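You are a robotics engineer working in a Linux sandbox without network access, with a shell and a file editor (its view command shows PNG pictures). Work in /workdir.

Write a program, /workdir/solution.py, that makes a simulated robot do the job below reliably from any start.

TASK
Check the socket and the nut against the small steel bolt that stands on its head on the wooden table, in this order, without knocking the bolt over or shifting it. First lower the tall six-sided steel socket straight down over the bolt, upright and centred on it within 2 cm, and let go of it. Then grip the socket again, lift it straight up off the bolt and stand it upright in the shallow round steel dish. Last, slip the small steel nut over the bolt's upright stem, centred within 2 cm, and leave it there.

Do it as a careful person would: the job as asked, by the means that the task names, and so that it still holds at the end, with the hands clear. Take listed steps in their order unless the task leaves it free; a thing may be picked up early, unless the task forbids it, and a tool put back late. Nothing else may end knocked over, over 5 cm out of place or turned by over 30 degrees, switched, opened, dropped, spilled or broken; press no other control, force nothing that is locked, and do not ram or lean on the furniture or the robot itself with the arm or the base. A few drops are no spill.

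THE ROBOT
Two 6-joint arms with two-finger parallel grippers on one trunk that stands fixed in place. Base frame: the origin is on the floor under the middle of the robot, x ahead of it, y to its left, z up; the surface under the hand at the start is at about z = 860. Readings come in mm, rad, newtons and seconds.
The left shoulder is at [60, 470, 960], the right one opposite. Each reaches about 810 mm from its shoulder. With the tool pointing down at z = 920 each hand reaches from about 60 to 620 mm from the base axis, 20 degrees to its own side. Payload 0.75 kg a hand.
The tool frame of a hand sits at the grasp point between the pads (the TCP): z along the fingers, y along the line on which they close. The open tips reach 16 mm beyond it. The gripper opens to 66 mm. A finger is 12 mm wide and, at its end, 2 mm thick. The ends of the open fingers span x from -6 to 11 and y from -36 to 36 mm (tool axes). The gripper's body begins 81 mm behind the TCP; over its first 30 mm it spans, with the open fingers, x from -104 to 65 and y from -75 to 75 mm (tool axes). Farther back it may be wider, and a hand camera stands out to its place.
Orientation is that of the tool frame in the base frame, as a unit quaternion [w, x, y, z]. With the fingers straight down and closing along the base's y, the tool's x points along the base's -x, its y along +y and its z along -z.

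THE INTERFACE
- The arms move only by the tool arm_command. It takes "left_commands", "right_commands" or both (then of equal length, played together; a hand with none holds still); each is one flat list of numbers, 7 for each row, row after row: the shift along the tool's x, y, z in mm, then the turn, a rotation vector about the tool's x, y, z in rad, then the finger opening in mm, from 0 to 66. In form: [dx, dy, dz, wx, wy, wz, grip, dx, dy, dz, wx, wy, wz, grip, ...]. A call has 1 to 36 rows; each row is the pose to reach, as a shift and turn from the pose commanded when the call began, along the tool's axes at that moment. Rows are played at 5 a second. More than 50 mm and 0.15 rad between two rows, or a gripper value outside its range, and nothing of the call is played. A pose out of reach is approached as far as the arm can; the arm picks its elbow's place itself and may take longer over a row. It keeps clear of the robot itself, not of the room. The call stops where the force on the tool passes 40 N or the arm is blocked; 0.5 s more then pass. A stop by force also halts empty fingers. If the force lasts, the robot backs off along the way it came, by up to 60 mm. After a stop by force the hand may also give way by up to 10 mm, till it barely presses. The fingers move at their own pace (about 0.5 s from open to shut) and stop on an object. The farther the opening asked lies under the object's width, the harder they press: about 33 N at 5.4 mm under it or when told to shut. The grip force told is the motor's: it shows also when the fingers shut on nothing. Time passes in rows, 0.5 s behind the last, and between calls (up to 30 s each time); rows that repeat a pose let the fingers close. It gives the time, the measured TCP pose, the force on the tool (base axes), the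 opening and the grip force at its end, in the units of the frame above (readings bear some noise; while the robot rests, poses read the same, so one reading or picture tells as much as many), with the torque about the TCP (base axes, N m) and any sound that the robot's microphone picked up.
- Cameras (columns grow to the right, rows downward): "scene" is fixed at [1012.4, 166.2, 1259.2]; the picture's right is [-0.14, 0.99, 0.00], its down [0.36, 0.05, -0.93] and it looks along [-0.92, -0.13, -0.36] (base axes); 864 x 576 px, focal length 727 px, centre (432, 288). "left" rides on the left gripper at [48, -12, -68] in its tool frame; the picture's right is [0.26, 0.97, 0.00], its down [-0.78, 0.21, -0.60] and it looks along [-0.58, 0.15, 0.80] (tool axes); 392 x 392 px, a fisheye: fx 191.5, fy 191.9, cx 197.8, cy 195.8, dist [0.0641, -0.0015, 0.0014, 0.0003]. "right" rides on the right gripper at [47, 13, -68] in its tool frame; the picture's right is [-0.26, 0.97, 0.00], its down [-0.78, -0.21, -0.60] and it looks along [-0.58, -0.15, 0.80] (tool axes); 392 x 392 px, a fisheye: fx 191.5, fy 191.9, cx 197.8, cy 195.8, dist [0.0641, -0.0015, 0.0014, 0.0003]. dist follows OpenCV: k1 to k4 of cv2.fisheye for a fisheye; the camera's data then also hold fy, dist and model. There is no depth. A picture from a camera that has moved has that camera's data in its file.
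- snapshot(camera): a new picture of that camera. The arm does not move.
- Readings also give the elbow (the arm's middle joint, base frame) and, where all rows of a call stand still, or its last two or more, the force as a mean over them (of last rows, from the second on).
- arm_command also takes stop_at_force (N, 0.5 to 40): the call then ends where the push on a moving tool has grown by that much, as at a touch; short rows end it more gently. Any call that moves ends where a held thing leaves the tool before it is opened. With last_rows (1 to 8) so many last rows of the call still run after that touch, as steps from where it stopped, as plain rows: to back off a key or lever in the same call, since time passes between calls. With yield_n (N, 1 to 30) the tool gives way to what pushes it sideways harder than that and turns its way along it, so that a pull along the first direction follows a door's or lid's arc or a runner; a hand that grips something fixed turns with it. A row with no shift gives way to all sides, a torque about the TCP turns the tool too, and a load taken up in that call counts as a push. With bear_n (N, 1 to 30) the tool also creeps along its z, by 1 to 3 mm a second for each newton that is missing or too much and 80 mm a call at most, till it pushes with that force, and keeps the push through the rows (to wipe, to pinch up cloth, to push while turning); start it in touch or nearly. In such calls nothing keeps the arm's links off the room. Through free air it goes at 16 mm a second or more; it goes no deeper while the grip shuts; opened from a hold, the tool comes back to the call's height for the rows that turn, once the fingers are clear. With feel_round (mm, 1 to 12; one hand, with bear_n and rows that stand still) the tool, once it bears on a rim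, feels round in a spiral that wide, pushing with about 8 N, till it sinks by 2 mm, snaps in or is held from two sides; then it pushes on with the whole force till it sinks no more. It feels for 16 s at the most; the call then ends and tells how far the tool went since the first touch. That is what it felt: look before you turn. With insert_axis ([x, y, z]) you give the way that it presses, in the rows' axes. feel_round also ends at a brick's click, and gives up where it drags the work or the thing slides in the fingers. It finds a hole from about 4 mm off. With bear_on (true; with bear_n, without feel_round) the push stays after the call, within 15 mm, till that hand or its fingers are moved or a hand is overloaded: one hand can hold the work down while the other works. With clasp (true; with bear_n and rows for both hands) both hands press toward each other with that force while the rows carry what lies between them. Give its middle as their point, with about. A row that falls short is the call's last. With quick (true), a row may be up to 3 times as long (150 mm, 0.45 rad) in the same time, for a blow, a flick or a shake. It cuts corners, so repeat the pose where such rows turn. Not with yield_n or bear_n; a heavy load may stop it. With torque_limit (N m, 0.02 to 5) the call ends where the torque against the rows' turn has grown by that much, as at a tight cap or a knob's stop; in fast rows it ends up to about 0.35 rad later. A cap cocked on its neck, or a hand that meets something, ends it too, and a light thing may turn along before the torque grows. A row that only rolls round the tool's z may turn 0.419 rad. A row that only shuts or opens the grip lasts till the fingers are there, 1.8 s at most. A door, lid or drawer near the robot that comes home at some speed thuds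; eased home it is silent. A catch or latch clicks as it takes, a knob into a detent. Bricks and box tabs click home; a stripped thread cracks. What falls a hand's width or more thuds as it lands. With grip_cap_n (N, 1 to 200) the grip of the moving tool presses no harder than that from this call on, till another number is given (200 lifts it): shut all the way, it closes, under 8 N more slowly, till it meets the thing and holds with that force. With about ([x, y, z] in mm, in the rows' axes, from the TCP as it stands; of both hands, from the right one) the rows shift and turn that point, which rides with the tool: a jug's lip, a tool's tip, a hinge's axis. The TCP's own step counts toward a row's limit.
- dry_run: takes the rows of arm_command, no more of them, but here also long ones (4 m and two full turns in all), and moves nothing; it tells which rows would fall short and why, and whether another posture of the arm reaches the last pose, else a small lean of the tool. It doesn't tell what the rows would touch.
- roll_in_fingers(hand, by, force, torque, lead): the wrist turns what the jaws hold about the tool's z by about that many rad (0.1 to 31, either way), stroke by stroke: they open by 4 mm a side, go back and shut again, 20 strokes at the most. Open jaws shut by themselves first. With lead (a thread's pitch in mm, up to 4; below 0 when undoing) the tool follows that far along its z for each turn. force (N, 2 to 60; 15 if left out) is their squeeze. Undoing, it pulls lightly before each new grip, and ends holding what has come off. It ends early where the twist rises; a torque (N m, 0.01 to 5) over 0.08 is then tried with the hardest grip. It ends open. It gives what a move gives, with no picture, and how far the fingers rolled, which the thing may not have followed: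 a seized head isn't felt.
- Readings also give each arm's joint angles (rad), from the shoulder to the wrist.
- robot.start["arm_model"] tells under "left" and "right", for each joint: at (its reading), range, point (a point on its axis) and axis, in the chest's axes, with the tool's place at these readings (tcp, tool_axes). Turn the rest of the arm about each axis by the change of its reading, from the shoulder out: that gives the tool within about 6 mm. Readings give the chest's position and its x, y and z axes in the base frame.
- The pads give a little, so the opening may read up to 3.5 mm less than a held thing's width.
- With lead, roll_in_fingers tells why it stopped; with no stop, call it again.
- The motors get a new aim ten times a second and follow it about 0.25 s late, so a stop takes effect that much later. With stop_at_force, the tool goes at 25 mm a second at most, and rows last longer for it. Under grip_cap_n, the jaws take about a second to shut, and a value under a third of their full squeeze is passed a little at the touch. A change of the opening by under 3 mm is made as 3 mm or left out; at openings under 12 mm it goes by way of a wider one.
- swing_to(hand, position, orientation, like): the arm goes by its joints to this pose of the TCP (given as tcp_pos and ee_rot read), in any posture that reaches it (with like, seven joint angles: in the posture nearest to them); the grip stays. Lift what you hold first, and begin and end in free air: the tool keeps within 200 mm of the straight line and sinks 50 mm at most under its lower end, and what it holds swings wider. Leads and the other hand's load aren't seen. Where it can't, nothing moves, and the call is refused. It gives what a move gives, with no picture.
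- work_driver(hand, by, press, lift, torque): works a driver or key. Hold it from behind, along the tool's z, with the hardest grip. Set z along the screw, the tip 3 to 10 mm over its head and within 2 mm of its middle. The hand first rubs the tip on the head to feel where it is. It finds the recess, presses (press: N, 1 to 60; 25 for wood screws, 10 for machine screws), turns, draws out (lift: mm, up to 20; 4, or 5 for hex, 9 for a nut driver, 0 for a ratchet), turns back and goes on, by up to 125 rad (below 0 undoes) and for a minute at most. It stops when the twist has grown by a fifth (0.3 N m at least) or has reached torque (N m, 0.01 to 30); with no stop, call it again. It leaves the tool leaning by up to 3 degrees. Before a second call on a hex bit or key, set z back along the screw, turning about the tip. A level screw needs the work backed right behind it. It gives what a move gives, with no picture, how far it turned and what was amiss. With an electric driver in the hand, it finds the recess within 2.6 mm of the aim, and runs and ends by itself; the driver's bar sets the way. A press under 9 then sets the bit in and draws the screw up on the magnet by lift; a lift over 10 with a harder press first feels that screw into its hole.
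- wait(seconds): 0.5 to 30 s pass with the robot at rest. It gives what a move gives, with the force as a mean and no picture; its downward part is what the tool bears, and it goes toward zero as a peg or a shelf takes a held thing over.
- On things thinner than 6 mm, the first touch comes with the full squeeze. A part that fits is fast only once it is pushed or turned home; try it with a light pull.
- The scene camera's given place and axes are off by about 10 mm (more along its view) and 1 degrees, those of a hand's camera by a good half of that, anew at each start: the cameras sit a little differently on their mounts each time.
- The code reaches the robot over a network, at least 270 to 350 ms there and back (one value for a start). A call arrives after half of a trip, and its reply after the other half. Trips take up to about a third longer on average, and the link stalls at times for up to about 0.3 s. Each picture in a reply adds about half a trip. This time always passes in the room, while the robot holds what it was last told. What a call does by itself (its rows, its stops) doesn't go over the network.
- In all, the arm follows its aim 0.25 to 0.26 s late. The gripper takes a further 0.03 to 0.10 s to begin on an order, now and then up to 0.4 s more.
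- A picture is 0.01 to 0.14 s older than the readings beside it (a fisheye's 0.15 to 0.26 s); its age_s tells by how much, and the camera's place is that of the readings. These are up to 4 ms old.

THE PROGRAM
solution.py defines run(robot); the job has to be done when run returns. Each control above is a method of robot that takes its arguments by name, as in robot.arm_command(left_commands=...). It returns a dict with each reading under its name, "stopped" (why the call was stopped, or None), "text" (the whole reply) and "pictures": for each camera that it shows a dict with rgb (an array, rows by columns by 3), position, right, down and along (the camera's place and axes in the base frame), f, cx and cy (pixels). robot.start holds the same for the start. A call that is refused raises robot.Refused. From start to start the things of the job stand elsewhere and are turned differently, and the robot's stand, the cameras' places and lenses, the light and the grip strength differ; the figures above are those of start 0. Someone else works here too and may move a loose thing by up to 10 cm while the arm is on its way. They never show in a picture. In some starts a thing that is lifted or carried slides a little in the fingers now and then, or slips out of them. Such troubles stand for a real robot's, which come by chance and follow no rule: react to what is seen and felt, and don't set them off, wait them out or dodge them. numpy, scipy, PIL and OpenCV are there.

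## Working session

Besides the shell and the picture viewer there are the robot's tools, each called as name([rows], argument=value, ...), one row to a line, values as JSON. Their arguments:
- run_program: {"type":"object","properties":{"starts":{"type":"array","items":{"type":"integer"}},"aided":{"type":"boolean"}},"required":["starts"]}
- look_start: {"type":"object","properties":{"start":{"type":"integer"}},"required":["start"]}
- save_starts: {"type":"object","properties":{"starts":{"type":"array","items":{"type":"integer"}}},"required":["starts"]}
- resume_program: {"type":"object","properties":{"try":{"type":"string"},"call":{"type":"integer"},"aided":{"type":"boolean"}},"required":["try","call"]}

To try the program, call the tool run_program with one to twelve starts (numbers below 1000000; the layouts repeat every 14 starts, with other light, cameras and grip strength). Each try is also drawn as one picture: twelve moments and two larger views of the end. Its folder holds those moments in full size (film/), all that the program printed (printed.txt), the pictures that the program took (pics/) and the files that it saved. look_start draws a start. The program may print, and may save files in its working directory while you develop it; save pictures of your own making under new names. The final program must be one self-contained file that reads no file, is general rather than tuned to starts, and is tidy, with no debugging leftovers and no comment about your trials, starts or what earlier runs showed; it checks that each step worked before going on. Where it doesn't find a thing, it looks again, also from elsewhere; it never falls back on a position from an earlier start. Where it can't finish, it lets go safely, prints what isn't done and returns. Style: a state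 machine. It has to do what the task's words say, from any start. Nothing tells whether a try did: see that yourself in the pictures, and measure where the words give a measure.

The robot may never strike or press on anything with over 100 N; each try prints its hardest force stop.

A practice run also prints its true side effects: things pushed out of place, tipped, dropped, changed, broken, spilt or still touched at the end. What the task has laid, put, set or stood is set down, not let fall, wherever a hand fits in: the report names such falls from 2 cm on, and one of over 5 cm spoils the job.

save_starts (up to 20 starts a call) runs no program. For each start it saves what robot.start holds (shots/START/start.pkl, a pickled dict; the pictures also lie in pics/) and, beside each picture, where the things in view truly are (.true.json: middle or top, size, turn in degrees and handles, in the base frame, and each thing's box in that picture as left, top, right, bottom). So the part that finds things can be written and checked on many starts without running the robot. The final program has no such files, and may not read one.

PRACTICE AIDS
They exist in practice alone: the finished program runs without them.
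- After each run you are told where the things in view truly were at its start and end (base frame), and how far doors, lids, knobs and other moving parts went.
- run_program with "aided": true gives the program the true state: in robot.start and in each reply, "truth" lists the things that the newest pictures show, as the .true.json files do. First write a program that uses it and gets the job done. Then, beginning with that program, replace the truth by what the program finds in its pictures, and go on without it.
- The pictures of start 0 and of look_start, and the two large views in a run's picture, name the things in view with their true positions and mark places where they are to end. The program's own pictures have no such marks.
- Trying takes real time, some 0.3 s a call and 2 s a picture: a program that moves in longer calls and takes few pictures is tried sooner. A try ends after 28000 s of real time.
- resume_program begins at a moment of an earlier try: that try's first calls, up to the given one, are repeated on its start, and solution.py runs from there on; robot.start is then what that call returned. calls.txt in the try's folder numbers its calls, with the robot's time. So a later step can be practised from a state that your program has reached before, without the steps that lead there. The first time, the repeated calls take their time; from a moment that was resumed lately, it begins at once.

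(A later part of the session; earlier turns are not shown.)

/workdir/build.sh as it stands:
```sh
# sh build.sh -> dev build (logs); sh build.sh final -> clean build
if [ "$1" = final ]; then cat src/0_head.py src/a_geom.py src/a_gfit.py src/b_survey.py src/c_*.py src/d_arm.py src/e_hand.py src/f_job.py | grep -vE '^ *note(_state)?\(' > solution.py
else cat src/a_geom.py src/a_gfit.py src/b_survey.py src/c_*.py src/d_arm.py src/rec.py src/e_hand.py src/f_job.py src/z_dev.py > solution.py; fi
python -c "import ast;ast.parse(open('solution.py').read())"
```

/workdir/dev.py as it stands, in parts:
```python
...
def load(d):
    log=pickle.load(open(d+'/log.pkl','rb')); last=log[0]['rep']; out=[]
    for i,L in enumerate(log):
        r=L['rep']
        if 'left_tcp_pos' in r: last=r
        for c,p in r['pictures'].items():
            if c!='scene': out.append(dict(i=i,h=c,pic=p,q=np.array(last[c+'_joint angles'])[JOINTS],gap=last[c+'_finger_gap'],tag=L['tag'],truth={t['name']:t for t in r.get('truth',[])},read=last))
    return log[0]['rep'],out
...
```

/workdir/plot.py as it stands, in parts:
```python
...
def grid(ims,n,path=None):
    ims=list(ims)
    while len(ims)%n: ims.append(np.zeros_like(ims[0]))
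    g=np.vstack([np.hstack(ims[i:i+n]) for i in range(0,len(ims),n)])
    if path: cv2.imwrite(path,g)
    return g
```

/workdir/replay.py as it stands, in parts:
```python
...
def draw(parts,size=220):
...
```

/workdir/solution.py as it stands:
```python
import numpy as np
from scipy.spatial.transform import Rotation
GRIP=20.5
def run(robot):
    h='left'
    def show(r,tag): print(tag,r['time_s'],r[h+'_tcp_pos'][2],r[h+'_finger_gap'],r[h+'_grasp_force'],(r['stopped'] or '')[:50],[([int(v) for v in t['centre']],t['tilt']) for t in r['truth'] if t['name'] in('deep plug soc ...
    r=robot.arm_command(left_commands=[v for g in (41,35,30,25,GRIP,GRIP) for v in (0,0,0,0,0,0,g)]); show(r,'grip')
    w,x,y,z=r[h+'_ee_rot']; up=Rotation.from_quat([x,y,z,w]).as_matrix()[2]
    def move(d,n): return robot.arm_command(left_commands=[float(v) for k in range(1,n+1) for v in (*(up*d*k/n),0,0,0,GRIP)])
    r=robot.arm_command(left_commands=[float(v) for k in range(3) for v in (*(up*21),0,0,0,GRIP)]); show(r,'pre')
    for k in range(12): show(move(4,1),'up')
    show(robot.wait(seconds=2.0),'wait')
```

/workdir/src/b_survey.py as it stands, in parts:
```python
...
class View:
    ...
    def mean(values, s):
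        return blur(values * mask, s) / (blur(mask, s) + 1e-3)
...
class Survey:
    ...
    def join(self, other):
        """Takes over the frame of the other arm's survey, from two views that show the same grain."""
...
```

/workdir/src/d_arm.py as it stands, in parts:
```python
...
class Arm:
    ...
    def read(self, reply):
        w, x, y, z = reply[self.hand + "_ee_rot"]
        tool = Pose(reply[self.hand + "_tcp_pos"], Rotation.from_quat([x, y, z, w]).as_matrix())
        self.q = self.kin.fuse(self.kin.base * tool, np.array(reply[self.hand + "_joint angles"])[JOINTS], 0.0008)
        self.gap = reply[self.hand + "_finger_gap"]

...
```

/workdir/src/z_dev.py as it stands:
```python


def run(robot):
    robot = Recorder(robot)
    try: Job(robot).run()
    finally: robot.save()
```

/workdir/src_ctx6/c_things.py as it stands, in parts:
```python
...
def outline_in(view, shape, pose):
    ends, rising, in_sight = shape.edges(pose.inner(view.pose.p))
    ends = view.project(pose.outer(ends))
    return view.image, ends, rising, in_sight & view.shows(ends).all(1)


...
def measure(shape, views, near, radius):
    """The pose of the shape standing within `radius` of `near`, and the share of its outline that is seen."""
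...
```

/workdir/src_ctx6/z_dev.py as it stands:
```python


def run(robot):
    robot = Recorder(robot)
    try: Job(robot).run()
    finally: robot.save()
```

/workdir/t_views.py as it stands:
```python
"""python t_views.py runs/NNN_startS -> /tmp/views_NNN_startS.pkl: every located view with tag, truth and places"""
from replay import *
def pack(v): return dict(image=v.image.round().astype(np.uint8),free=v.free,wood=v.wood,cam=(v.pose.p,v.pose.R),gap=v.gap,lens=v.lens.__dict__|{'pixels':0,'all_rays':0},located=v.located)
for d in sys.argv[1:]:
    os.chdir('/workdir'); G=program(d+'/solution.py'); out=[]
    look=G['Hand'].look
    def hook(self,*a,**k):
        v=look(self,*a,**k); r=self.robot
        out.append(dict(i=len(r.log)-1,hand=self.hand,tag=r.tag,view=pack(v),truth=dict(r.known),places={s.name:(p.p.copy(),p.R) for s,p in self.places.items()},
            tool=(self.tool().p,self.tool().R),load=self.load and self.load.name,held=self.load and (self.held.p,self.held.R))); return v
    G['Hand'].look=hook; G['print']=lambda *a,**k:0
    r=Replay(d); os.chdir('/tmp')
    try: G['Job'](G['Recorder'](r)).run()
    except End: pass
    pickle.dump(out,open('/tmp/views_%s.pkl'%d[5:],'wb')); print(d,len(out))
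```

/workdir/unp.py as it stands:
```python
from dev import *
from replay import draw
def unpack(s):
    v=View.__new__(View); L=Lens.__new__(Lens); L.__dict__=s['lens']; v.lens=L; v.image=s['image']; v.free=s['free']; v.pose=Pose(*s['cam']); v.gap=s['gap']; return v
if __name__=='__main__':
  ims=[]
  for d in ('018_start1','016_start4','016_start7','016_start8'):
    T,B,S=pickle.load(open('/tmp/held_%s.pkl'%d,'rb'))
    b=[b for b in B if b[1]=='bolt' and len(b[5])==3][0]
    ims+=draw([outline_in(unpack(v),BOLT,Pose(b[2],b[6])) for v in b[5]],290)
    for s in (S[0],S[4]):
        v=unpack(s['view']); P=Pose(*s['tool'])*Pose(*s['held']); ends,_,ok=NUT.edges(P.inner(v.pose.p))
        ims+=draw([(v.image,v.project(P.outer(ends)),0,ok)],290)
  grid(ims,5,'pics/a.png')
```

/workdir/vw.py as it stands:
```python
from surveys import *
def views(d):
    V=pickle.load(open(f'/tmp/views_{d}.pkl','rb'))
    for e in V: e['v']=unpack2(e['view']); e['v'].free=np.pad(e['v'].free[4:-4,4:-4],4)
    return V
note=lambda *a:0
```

```bash
cd /workdir && sh build.sh
cat > t_rounds.py <<'EOF'
"""true yaw/tilt and bolt place at the start and end of each nut round"""
import pickle,glob,sys,re,numpy as np
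for d in sorted(sum([glob.glob(f'runs/{a}*') for a in sys.argv[1:]],[])):
    L=pickle.load(open(d+'/log.pkl','rb')); lines=open(d+'/notes.txt').read().split('\n'); print(d[5:])
    marks=[(k,l.split()[1],int(l.split()[2])) for k,l in enumerate(lines) if l.startswith('==')]
    for (k,s,i),(k2,s2,j) in zip(marks,marks[1:]):
        seg=lines[k:k2]
        if s!='line_up' or not any(l.startswith('held nut') for l in seg): continue
        dips=[re.findall(r'-?\d+\.?\d*',l) for l in seg if l.startswith('dip')]
        if not dips: continue
        T=[{t['name']:t for t in l['rep']['truth']} for l in L[i:j] if 'truth' in l['rep'] and l['name']=='arm_command']; T=[t for t in T if 'nut' in t and 'bolt' in t]
        key=[k for k in T[0]['nut'] if k in('yaw','turn','turned')][0]
        dy=[(t['nut'][key]-t['bolt'][key]+30)%60-30 for t in T]
        off=np.mean([np.subtract(t['nut']['centre'],t['bolt']['centre'])[:2] for t in T[1:]],0)
        print('  ',i,'dips',len(dips),'believed yaw %.1f'%np.mean([float(x[3]) for x in dips]),'true %.1f'%np.mean(dy[1:]),'tilt',T[0]['nut']['tilt'],T[-1]['nut']['tilt'],'bolt',T[0]['bolt']['centre'][:2],np.subtract(T[-1]['bolt']['centre'],T[0]['bolt']['centre'])[:2],'maxtilt',max(t['bolt']['tilt'] for t in T),'off',off.round(1),'z',dips[0][2],dips[-1][2],s2)
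EOF
python t_rounds.py 025 024
```

```text
024_start0
   157 dips 8 believed yaw -0.8 true -1.4 tilt 1 1 bolt [346.0, -11.0] [0. 0.] maxtilt 0 off [-0.  -0.1] z 1.19 -0.06 bring
   211 dips 8 believed yaw 2.9 true 4.3 tilt 0 1 bolt [346.0, -11.0] [0. 0.] maxtilt 0 off [0.  0.1] z -0.1 1.52 bring
   297 dips 8 believed yaw -2.7 true -1.0 tilt 0 2 bolt [346.0, -11.0] [0. 0.] maxtilt 1 off [0.4 0. ] z -0.28 -0.04 recover
   537 dips 1 believed yaw -0.1 true 1.0 tilt 0 1 bolt [346.0, -11.0] [0. 0.] maxtilt 0 off [-0.2 -0.2] z -4.19 -4.19 set_down
024_start11
   149 dips 8 believed yaw 0.5 true -0.1 tilt 0 2 bolt [376.0, 53.0] [0. 0.] maxtilt 0 off [ 0.9 -0.8] z 1.01 -0.93 bring
   241 dips 4 believed yaw 2.7 true 3.0 tilt 0 1 bolt [376.0, 53.0] [0. 1.] maxtilt 1 off [ 0.2 -0.4] z -0.1 -6.34 set_down
024_start12
024_start13
024_start3
024_start4
   161 dips 8 believed yaw -0.1 true 3.2 tilt 1 1 bolt [419.0, -64.0] [0. 0.] maxtilt 0 off [-0.1 -0.5] z -0.14 0.48 bring
   214 dips 6 believed yaw 2.8 true 5.0 tilt 0 0 bolt [419.0, -64.0] [0. 0.] maxtilt 0 off [ 0.3 -0.6] z -0.31 -2.2 set_down
   302 dips 2 believed yaw 3.4 true 4.0 tilt 0 2 bolt [420.0, -63.0] [0. 0.] maxtilt 0 off [-0.1  0. ] z 0.48 -2.87 set_down
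024_start5
   153 dips 8 believed yaw -0.6 true 0.9 tilt 1 1 bolt [437.0, 11.0] [0. 0.] maxtilt 0 off [0.3 0.3] z 0.44 -0.01 bring
   204 dips 8 believed yaw 2.6 true 4.8 tilt 1 1 bolt [437.0, 11.0] [0. 0.] maxtilt 0 off [ 0.  -0.1] z -0.77 -0.1 bring
   249 dips 1 believed yaw -3.5 true -1.0 tilt 1 1 bolt [437.0, 11.0] [0. 0.] maxtilt 0 off [0. 0.] z -2.78 -2.78 set_down
024_start6
025_start12
   186 dips 3 believed yaw 0.2 true 1.0 tilt 1 1 bolt [388.0, -113.0] [0. 0.] maxtilt 0 off [0.4 0.4] z 0.37 -4.45 set_down
025_start13
025_start2
   192 dips 6 believed yaw -0.0 true -23.9 tilt 0 0 bolt [358.0, 15.0] [0. 0.] maxtilt 0 off [-0.7  0.1] z -0.09 -0.14 bring
   242 dips 10 believed yaw 2.7 true -17.7 tilt 2 1 bolt [358.0, 15.0] [1. 1.] maxtilt 1 off [ 0.  -0.4] z -0.44 -0.84 bring
   289 dips 16 believed yaw -3.3 true -22.4 tilt 2 1 bolt [359.0, 16.0] [0. 1.] maxtilt 1 off [ 0.5 -0.5] z -0.73 -0.04 recover
   415 dips 5 believed yaw -0.1 true 0.0 tilt 1 1 bolt [359.0, 17.0] [0. 0.] maxtilt 1 off [ 0.2 -0.4] z -0.36 -3.62 set_down
025_start3
   333 dips 3 believed yaw 0.1 true 0.0 tilt 0 1 bolt [409.0, -2.0] [0. 0.] maxtilt 0 off [-0.2  0. ] z -2.32 -5.04 set_down
025_start5
   228 dips 18 believed yaw -1.1 true -0.6 tilt 1 1 bolt [437.0, 11.0] [ 0. -1.] maxtilt 1 off [-0.6  2.1] z -0.77 -0.72 bring
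   283 dips 18 believed yaw 3.0 true 3.5 tilt 1 3 bolt [437.0, 10.0] [ 1. -1.] maxtilt 2 off [-0.9  2.4] z -0.78 -0.65 bring
   418 dips 9 believed yaw -3.3 true -3.0 tilt 0 2 bolt [438.0, 9.0] [0. 0.] maxtilt 0 off [ 0.2 -0.6] z -0.16 -0.03 recover
   542 dips 4 believed yaw -0.2 true -0.1 tilt 0 1 bolt [438.0, 9.0] [0. 0.] maxtilt 1 off [ 0.7 -0.4] z -0.91 -6.45 set_down
025_start6
025_start7
   233 dips 10 believed yaw 0.1 true 0.0 tilt 0 1 bolt [425.0, -17.0] [0. 0.] maxtilt 0 off [-0.5 -0.5] z 0.04 0.32 bring
   281 dips 16 believed yaw 2.7 true 2.3 tilt 1 1 bolt [425.0, -17.0] [ 0. -1.] maxtilt 1 off [ 0.1 -0.8] z -0.86 -1.05 bring
   342 dips 9 believed yaw -3.4 true -2.7 tilt 1 2 bolt [425.0, -18.0] [ 1. -1.] maxtilt 1 off [-0.8  0.5] z -0.85 -0.2 recover
   422 dips 6 believed yaw -0.4 true -1.2 tilt 0 1 bolt [426.0, -19.0] [0. 0.] maxtilt 1 off [-0.4 -0.4] z -0.14 -0.5 bring
   460 dips 13 believed yaw 6.4 true 5.7 tilt 0 0 bolt [426.0, -19.0] [ 1. -1.] maxtilt 1 off [-0.2  0.1] z -0.6 -0.84 bring
   496 dips 12 believed yaw -4.9 true -5.7 tilt 1 1 bolt [427.0, -20.0] [0. 0.] maxtilt 0 off [-0.6  0.2] z -0.56 -0.85 recover
   622 dips 8 believed yaw 0.6 true 0.5 tilt 0 1 bolt [427.0, -20.0] [0. 0.] maxtilt 1 off [ 0.3 -0.7] z 0.57 0.05 bring
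   663 dips 6 believed yaw 2.6 true 2.5 tilt 0 0 bolt [427.0, -20.0] [0. 0.] maxtilt 0 off [ 0.4 -0.5] z 0.23 -0.15 bring
   707 dips 4 believed yaw -3.8 true -4.1 tilt 1 1 bolt [427.0, -20.0] [0. 0.] maxtilt 0 off [ 0.2 -0.2] z -0.14 -3.98 set_down
025_start8
   164 dips 6 believed yaw 0.1 true 0.0 tilt 0 0 bolt [480.0, -60.0] [0. 0.] maxtilt 0 off [-0.4  0.1] z -0.58 -5.7 set_down
```

```bash
cd /workdir && ls runs/024_start6
python t_views.py runs/025_start2 & python t_views.py runs/025_start6; wait; grep -n "confirm bolt\|spot bolt\|== \(bring\|line\|take\|find\)" runs/025_start2/notes.txt | cut -c1-110 | sed -n 1,60p | awk '{printf "%s | ", $0; if (NR%2==0) print ""}' | cut -c1-200 | head -30
```

```text
calls.txt
film
film.png
log.pkl
notes.txt
pics
printed.txt
solution.py
runs/025_start2 121
runs/025_start6 177
21:== find 26 left [('deep', [240, 59, 892], 0), ('bolt', [358, 15, 876], 0), ('part', [454, -20, 873], 0), (' | 28:spot bolt [354.84  15.87 860.  ] [0.08 3.1  0.  ] [0.79 0.32 0.32] [ 0. 92. 89.] | 
34:== take 34 left [('deep', [240, 59, 892], 0), ('bolt', [358, 15, 876], 0), ('part', [454, -20, 873], 0), (' | 57:== bring 48 left [('deep', [239, 61, 904], 0), ('bolt', [358, 15, 876], 0), ('part',
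68:confirm bolt 2 [354.11  14.55 860.  ] [-0.73 -1.32  0.  ] 0.73 0.85 | 69:== line_up 55 left [('deep', [390, 30, 940], 0), ('bolt', [358, 15, 876], 0), ('part', [454, -20, 873], 0), | 
72:confirm bolt 2 [354.1   14.55 860.  ] [-0.01 -0.01  0.  ] 0.73 0.85 | 75:confirm bolt 2 [354.12  14.53 860.  ] [ 0.03 -0.02  0.  ] 0.73 0.85 | 
84:== find 66 left [('deep', [358, 16, 892], 0), ('bolt', [358, 15, 876], 0), ('part', [454, -20, 873], 0), (' | 97:== take 74 left [('deep', [358, 16, 892], 0), ('bolt', [358, 15, 876], 0), ('part', 
123:== bring 91 left [('deep', [359, 17, 937], 1), ('bolt', [358, 15, 876], 0), ('part', [454, -20, 873], 0),  | 133:== line_up 97 left [('deep', [486, -3, 933], 0), ('bolt', [358, 15, 876], 0), ('par
149:== find 108 left [('deep', [455, -21, 896], 0), ('bolt', [358, 15, 876], 0), ('part', [454, -20, 873], 0), | 159:spot bolt [354.38  14.02 860.  ] [ 0.26 -0.5   0.  ] [0.83 0.2  0.44] [  0.  81. 14
167:== take 121 right [('deep', [455, -21, 896], 0), ('bolt', [358, 15, 876], 0), ('part', [454, -20, 873], 0) | 191:== bring 136 right [('deep', [455, -21, 896], 0), ('bolt', [358, 15, 876], 0), ('pa
224:== find 164 right [('deep', [455, -21, 896], 0), ('bolt', [358, 15, 876], 0), ('part', [454, -20, 873], 0) | 231:spot bolt [354.23  14.01 860.  ] [-0.15 -0.02  0.  ] [0.81 0.29 0.23] [  0.  39. 19
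237:== take 172 right [('deep', [455, -21, 896], 0), ('bolt', [358, 15, 876], 0), ('part', [454, -20, 873], 0) | 258:== bring 184 right [('deep', [455, -21, 896], 0), ('bolt', [358, 15, 876], 0), ('pa
270:confirm bolt 3 [354.16  14.05 860.  ] [-0.07  0.04  0.  ] 0.87 0.75 | 271:== line_up 192 right [('deep', [455, -21, 896], 0), ('bolt', [358, 15, 876], 0), ('part', [454, -20, 873], | 
274:confirm bolt 3 [354.17  14.05 860.  ] [0. 0. 0.] 0.87 0.75 | 283:== bring 236 right [('deep', [455, -21, 896], 0), ('bolt', [358, 15, 876], 0), ('part', [454, -20, 873], 0 | 
293:confirm bolt 3 [354.4   14.12 860.  ] [0.23 0.07 0.  ] 0.88 0.81 | 294:== line_up 242 right [('deep', [455, -21, 896], 0), ('bolt', [358, 15, 876], 0), ('part', [454, -20, 873], | 
297:confirm bolt 3 [354.39  14.12 860.  ] [-0.01 -0.    0.  ] 0.87 0.81 | 310:== bring 283 right [('deep', [455, -21, 896], 0), ('bolt', [359, 16, 876], 0), ('part', [454, -20, 873], 0 | 
320:confirm bolt 3 [354.78  14.84 860.  ] [0.38 0.72 0.  ] 0.89 0.85 | 321:== line_up 289 right [('deep', [455, -21, 896], 0), ('bolt', [359, 16, 876], 0), ('part', [454, -20, 873], | 
324:confirm bolt 3 [354.77  14.83 860.  ] [-0.   -0.01  0.  ] 0.91 0.85 | 355:== find 357 right [('deep', [455, -21, 896], 0), ('bolt', [359, 17, 876], 0), ('part', [454, -20, 873], 0) | 
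362:spot bolt [355.13  15.51 860.  ] [0.35 0.68 0.  ] [0.78 0.31 0.3 ] [  0.  95. 117.] | 368:== take 365 right [('deep', [455, -21, 896], 0), ('bolt', [359, 17, 876], 0), ('part', [454, -20, 873], 0)
375:== find 367 left [('deep', [455, -21, 896], 0), ('bolt', [359, 17, 876], 0), ('part', [454, -20, 873], 0), | 384:spot bolt [355.77  17.41 860.  ] [0.65 1.9  0.  ] [0.73 0.37 0.29] [ 0. 94. 83.] | 
390:== take 377 left [('deep', [455, -21, 896], 0), ('bolt', [359, 17, 876], 0), ('part', [454, -20, 873], 0), | 401:== find 382 left [('deep', [455, -21, 896], 0), ('bolt', [359, 17, 876], 0), ('part
408:spot bolt [355.23  16.18 860.  ] [-0.54 -1.23  0.  ] [0.88 0.3  0.39] [  0.  93. 122.] | 419:== take 394 left [('deep', [455, -21, 896], 0), ('bolt', [359, 17, 876], 0), ('part', [454, -20, 873], 
440:== bring 406 left [('deep', [455, -21, 896], 0), ('bolt', [359, 17, 876], 0), ('part', [454, -20, 873], 0) | 454:confirm bolt 3 [355.19  16.24 860.  ] [-0.05  0.06  0.  ] 0.8 0.58 | 
455:== line_up 415 left [('deep', [455, -21, 896], 0), ('bolt', [359, 17, 876], 0), ('part', [454, -20, 873],  | 458:confirm bolt 3 [355.18  16.24 860.  ] [-0.  0.  0.] 0.8 0.65 | 
479:== find 450 left [('deep', [455, -21, 896], 0), ('bolt', [359, 18, 876], 0), ('part', [454, -20, 873], 0), | 496:== find 461 left [('deep', [455, -21, 896], 0), ('bolt', [359, 18, 876], 0), ('part
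516:== find 488 left [('deep', [455, -21, 896], 0), ('bolt', [359, 18, 876], 0), ('part', [454, -20, 873], 0), | 
```

```bash
cd /workdir && cat > t_yaws.py <<'EOF'
import pickle,sys,numpy as np
N={'socket':'deep plug socket','nut':'nut','bolt':'bolt'}
for d in sys.argv[1:]:
    V=pickle.load(open(f'/tmp/views_{d}.pkl','rb'))
    for n,tn in N.items():
        out=[];last=None
        for k,e in enumerate(V):
            if n in e['places'] and tn in e['truth']:
                R=e['places'][n][1]; y=np.degrees(np.arctan2(R[1,0],R[0,0]))
                if y!=last and y!=0:
                    t=e['truth'][tn]; ty=[t[q] for q in('yaw','turn','turned') if q in t][0]
                    out.append('%d%s:%.0f'%(k,V[k-1]['tag'][0],(y-ty+30)%60-30))
                last=y
        print(d,n,' '.join(out[:60]))
EOF
python t_yaws.py 025_start2 025_start6
```

```text
025_start2 socket 16f:-0 17t:0 18t:-0 26l:-0 27v:0 31f:0 32t:0 33t:0 40l:-1 41v:1
025_start2 nut 45f:2 46t:-0 47t:1 54r:-1 58f:-1 59t:30 60t:-0 76r:19 80f:0 84f:-0 89f:-2 91f:1 92t:-1 93t:1 101l:-0 104f:1 120f:1
025_start2 bolt 14f:9 24b:0 25l:1 26l:0 43f:-1 56f:-1 66b:1 67l:1 70b:0 71l:0 74b:-0 75l:-0 78f:1 82f:7 87f:-0 100b:-0 101l:1
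025_start6 socket 16f:1 17t:0 18t:0 26l:0 27v:0 31f:-0 32t:0 33t:-0 41l:0 44f:1 45t:-29 46t:1 47t:1 49f:1 50t:-22 51t:0 52t:0 54f:1 57f:1 58t:-21 59t:0 60t:0 62f:1 65f:0 66t:-18 67t:0 68t:0 70f:1 71t:-28 72t:1 73t:0 75f:1 76t:-18 77t:0 78t:0 80f:0 81t:28 82t:0 83t:0 85f:1 86t:-29 87t:0 88t:-0 90f:0 91t:30 92t:0 93t:0 95f:1 96t:-28 97t:0 98t:-0 100f:0 101t:-20 102t:-0 103t:-0 105f:0 106t:-21 107t:-0 108t:-0 110f:1
025_start6 nut 
025_start6 bolt 14f:1 24b:0 25l:0 26l:0
```

```bash
cd /workdir && grep -h "^gripped" runs/02[45]*/notes.txt | awk '{print $2}' | sort -n | uniq -c | tr '\n' ' '; echo; grep "^gripped" runs/025_start2/notes.txt; grep -h -B1 "^TROUBLE.*not seen" runs/025_start{2,3,12,6}/notes.txt | grep -v "^--" | cut -c1-130 | head -24; grep -h "^held" runs/025*/notes.txt | awk '{print $2, $NF}' | sort | python -c "
import sys,numpy as np
D={}
for l in sys.stdin: a,b=l.split(); D.setdefault(a,[]).append(float(b))
for k,v in D.items(): print(k,len(v),np.percentile(v,[0,2,10,50]))"
```

```text
      1 17.7      15 17.8      14 17.9       2 18.0       1 20.6       2 26.6      13 26.7       9 26.8       6 26.9       4 27.0 
gripped 27.0 [  0.14   0.25   0.13   1.65 -20.95  -8.86]
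gripped 27.0 [ -2.17   0.03  -0.13   0.89 -19.34  -8.39]
gripped 18.0 [-0.18 -0.29 -0.65  2.25  7.11  7.94]
gripped 20.6 [-0.16 -0.64  0.39 12.65 -8.98 40.61]
gripped 18.0 [ 0.06  0.27 -0.93 -2.11 -6.38 -6.95]
confirm nut 1 [277.44  20.17 860.  ] [-2.58  0.72  0.  ] 0.17 0.17
TROUBLE the nut is not seen where it was expected [281.31  19.22 919.53]
confirm nut on the bolt 1 [356.24  11.87 866.5 ] [ 1.64 -4.72  0.  ] 0.41 0.41
TROUBLE the nut is not seen where it was expected [356.16  15.15 934.78]
spot nut [438.69 -24.02 864.  ] [ 83.26 -41.6   -2.5 ] [0.31 0.37 0.31 0.  ] [16.  0. 45. 93.]
TROUBLE the nut is not seen where it was expected [330.88  11.62 941.85]
spot dish [612.    40.44 860.  ] [ 0.2  -0.85  0.  ] [0.56 0.36 0.26] [  0. 108. 105.]
TROUBLE the dish is not seen where it was expected [542.12  66.64 946.1 ]
spot dish [ 150.53 -253.51  860.  ] [   1.03 -157.01    0.  ] [0.29 0.16 0.23] [  0.  36. 231.]
TROUBLE the dish is not seen where it was expected [124.39 -89.22 944.83]
confirm dish 2 [611.31  42.32 860.  ] [-2.27  2.56  0.  ] 0.4 0.6
TROUBLE the dish is not seen where it was expected [640.09  63.89 949.53]
confirm nut 1 [ 256.06 -168.04  860.  ] [0.44 3.25 0.  ] 0.17 0.17
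TROUBLE the nut is not seen where it was expected [ 255.87 -168.11  917.99]
confirm socket 1 [632.84 158.07 864.  ] [-0.52  0.33  0.  ] 0.47 0.47
TROUBLE the socket is not seen where it was expected [629.61 158.4  964.41]
confirm socket 1 [632.86 157.45 864.  ] [-0.77 -0.45  0.  ] 0.47 0.47
TROUBLE the socket is not seen where it was expected [630.29 159.   977.34]
confirm socket 1 [633.38 158.37 864.  ] [-0.33  0.27  0.  ] 0.44 0.44
TROUBLE the socket is not seen where it was expected [629.15 159.21 977.25]
confirm socket 1 [633.25 156.45 864.  ] [-0.21  0.18  0.  ] 0.47 0.47
TROUBLE the socket is not seen where it was expected [628.39 158.44 978.2 ]
confirm socket 1 [631.5  155.65 864.  ] [-1.    0.62  0.  ] 0.47 0.47
TROUBLE the socket is not seen where it was expected [627.29 155.2  976.86]
nut 151 [0.45 0.5  0.64 0.9 ]
socket 121 [0.5   0.684 0.76  0.88 ]
```

```bash
cd /workdir && python t_views.py runs/025_start3 && cat > t_show.py <<'EOF'
"""python t_show.py run:index:SHAPE[:place name] ... draws the shape fitted near its place in that view"""
from vw import *
from replay import draw,grid
def show(a):
    d,k,form,*n=a.split(':'); V=views(d); k=int(k); S=globals()[form]; name=n[0] if n else S.name
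    P=[e['places'][name] for e in V[k:]+V[:k][::-1] if name in e['places']][0]; p=P[0].copy()
    if S is SEATED: p[2]=866.5
    pose,met=measure(S,[V[k]['v']],p,3.0); print(a,V[k]['tag'],pose.p-p,round(met,2))
    o=outline_in(V[k]['v'],S,pose); return draw([o[:3]+(o[3]*False,),o],260)
grid(sum([show(a) for a in sys.argv[1:]],[]),6,'pics/a.png')
EOF
python - <<'EOF'
import pickle
for d in('025_start2','025_start3'):
    V=pickle.load(open(f'/tmp/views_{d}.pkl','rb')); print(d,' '.join('%d%s'%(k,e['tag'][:2]) for k,e in enumerate(V) if (k>98 if d[-1]=='2' else 30<k<75)))
EOF
cat surveys.py | head -12
```

```text
runs/025_start3 109
025_start2 99br 100li 101ve 102fi 103fi 104fi 105fi 106su 107su 108su 109su 110su 111su 112su 113su 114su 115su 116su 117su 118fi 119fi 120ve
025_start3 31fi 32fi 33fi 34fi 35fi 36fi 37fi 38fi 39su 40su 41su 42su 43su 44su 45su 46su 47su 48su 49su 50su 51fi 52fi 53fi 54fi 55ta 56ta 57ta 58ta 59ta 60br 61br 62br 63re 64fi 65fi 66fi 67fi 68fi 69fi 70ta 71ta 72ta 73ta 74ta
"""caches the survey views of a run: python surveys.py runs/NNN_startS ..."""
from unp import *
def pack(v): return dict(image=v.image.round().astype(np.uint8),free=v.free,wood=v.wood,cam=(v.pose.p,v.pose.R),gap=v.gap,lens=v.lens.__dict__|{'pixels':0,'all_rays':0},located=v.located)
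def unpack2(s):
    v=unpack(s); v.image=s['image'].astype(np.float32); v.wood=s['wood']; v.located=s['located']; v.grey=np.log(v.image.mean(2)+8)
    L=v.lens; L.pixels=np.dstack(np.meshgrid(np.arange(392),np.arange(392))).astype(float); L.all_rays=L.rays(L.pixels).astype(np.float32); return v
def get(f):
    D=pickle.load(open(f,'rb')); return {h:[unpack2(s) for s in D[h]] for h in ('left','right')},D['truth']
if __name__=='__main__':
  os.makedirs('cache',exist_ok=True)
  for d in sys.argv[1:]:
    start,pics=load(d); D={'truth':{t['name']:t for t in start.get('truth',[])}}
```

```bash
cd /workdir && python t_show.py 025_start2:101:SEATED:bolt 025_start2:102:SEATED:bolt 025_start2:103:SEATED:bolt 025_start3:32:DISH 025_start3:34:DISH 025_start3:62:DISH
```

```text
025_start2:101:SEATED:bolt verify [ 0.99 -4.46  0.  ] 0.41
025_start2:102:SEATED:bolt find [0.28 1.29 0.  ] 0.65
025_start2:103:SEATED:bolt find [0.75 2.66 0.  ] 0.59
025_start3:32:DISH find [2.23 3.15 0.  ] 0.89
025_start3:34:DISH find [ 0.38 -1.97  0.  ] 0.61
025_start3:62:DISH bring [-1.27  3.27  0.  ] 0.53
```

View /workdir/pics/a.png

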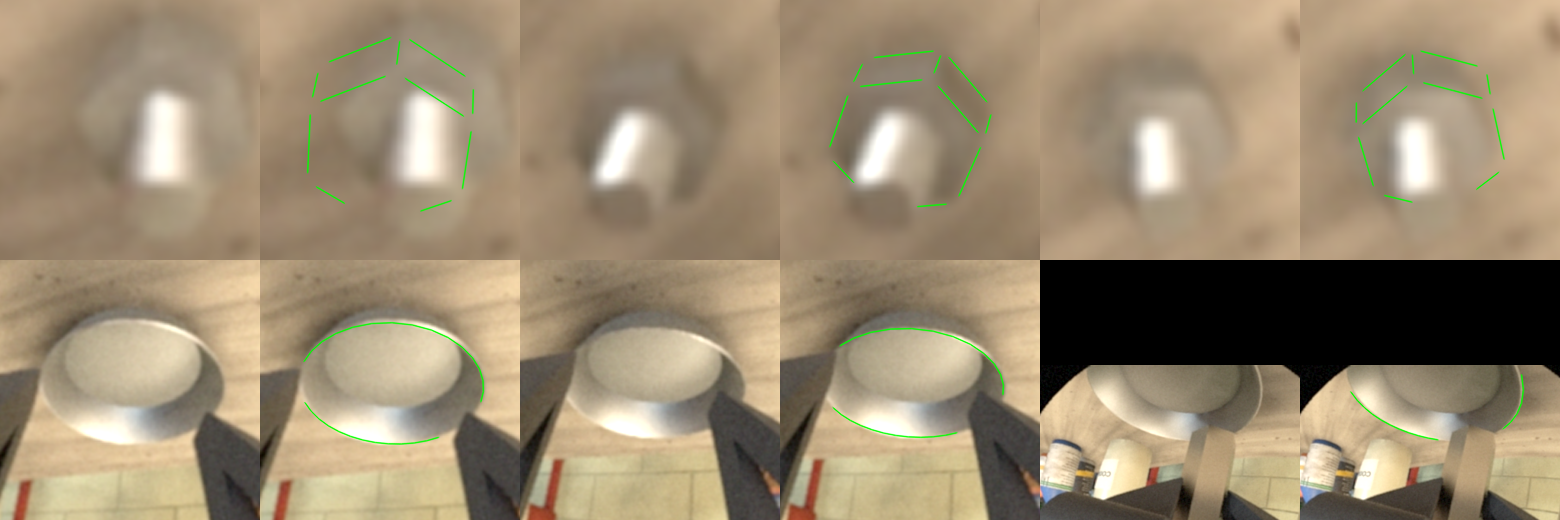

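```bash
cd /workdir && sed -n '/^def fit_outline/,$p' src/a_gfit.py
```

```text
def fit_outline(outline, guess, spread, reaches):
    """Adjusts the parameters of outline(x) until it lies on edges in the pictures.
    outline gives a list of (image, ends of pieces in pixels, rising, which pieces are in sight).
    Returns the parameters and the share of the pieces in sight that met an edge."""
    x, spread = np.array(guess, float), np.array(spread, float)

    def middles(values):
        return np.concatenate([ends.mean(1) for _, ends, _, _ in outline(values)])
    for reach in reaches:
        parts = outline(x)
        offset, steep = np.concatenate([find_edges(*part[:3], reach) for part in parts], 1)
        ends, in_sight = [np.concatenate([part[i] for part in parts]) for i in (1, 3)]
        length = np.linalg.norm(ends[:, 1] - ends[:, 0], axis=1)
        noise = np.hypot(0.15, 2.5 / (steep * np.sqrt(length) + 1e-3))
        weight = in_sight / noise
        J = np.column_stack([((middles(x + step) - ends.mean(1)) * normals(ends)).sum(1) * 100
                             for step in np.diag(spread / 100)])
        prior, step, trust = (guess - x) / spread, np.zeros(len(x)), weight / np.hypot(1, offset / reach)
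        for _ in range(8):
            A = J * trust[:, None]
            step = np.linalg.solve(A.T @ A + np.eye(len(x)), A.T @ (offset * trust) + prior)
            misfit = offset - J @ step
            trust = weight / np.hypot(1, misfit / np.maximum(1.5 * noise, reach / 6))
        x += step * spread
    met = in_sight & (abs(misfit) < 0.7) & (steep > 1.5)
    return x, met.sum() / max(in_sight.sum(), 12)


def edge_score(image, ends, rising):
    """How well each of many outlines (outlines by pieces by 2 by 2, in pixels) lies on edges, piece by piece."""
    middle, across = ends.mean(2), normals(ends)
    slope = np.concatenate([sample(image, m + a * 0.7) - sample(image, m - a * 0.7)
                            for m, a in zip(*[np.array_split(v, len(ends) // 30000 + 1) for v in (middle, across)])]) / 1.4
    return np.where(rising, slope.mean(2), np.sqrt((slope ** 2).mean(2)))


def lattice(*axes):
    return np.stack(np.meshgrid(*axes, indexing="ij"), -1).reshape(-1, len(axes))
```

```bash
cd /workdir && wc src/* && cat ed.py
```

```text
  175   701  6320 src/a_geom.py
   81   613  4443 src/a_gfit.py
  369  2309 19306 src/b_survey.py
  258  1572 12391 src/c_things.py
  121   624  5134 src/d_arm.py
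  387  2531 21140 src/e_hand.py
  213   936  9109 src/f_job.py
   27   107  1273 src/rec.py
    6     9    98 src/z_dev.py
 1637  9402 79214 total
def sub(path, a, b):
    path='/workdir/src/'+path; s=open(path).read(); assert s.count(a)==1,(path,a,s.count(a)); open(path,'w').write(s.replace(a,b))
def between(path, a, b, new):
    path='/workdir/src/'+path; s=open(path).read(); i=s.index(a); j=s.index(b,i) if b else len(s); open(path,'w').write(s[:i]+new+s[j:])
```

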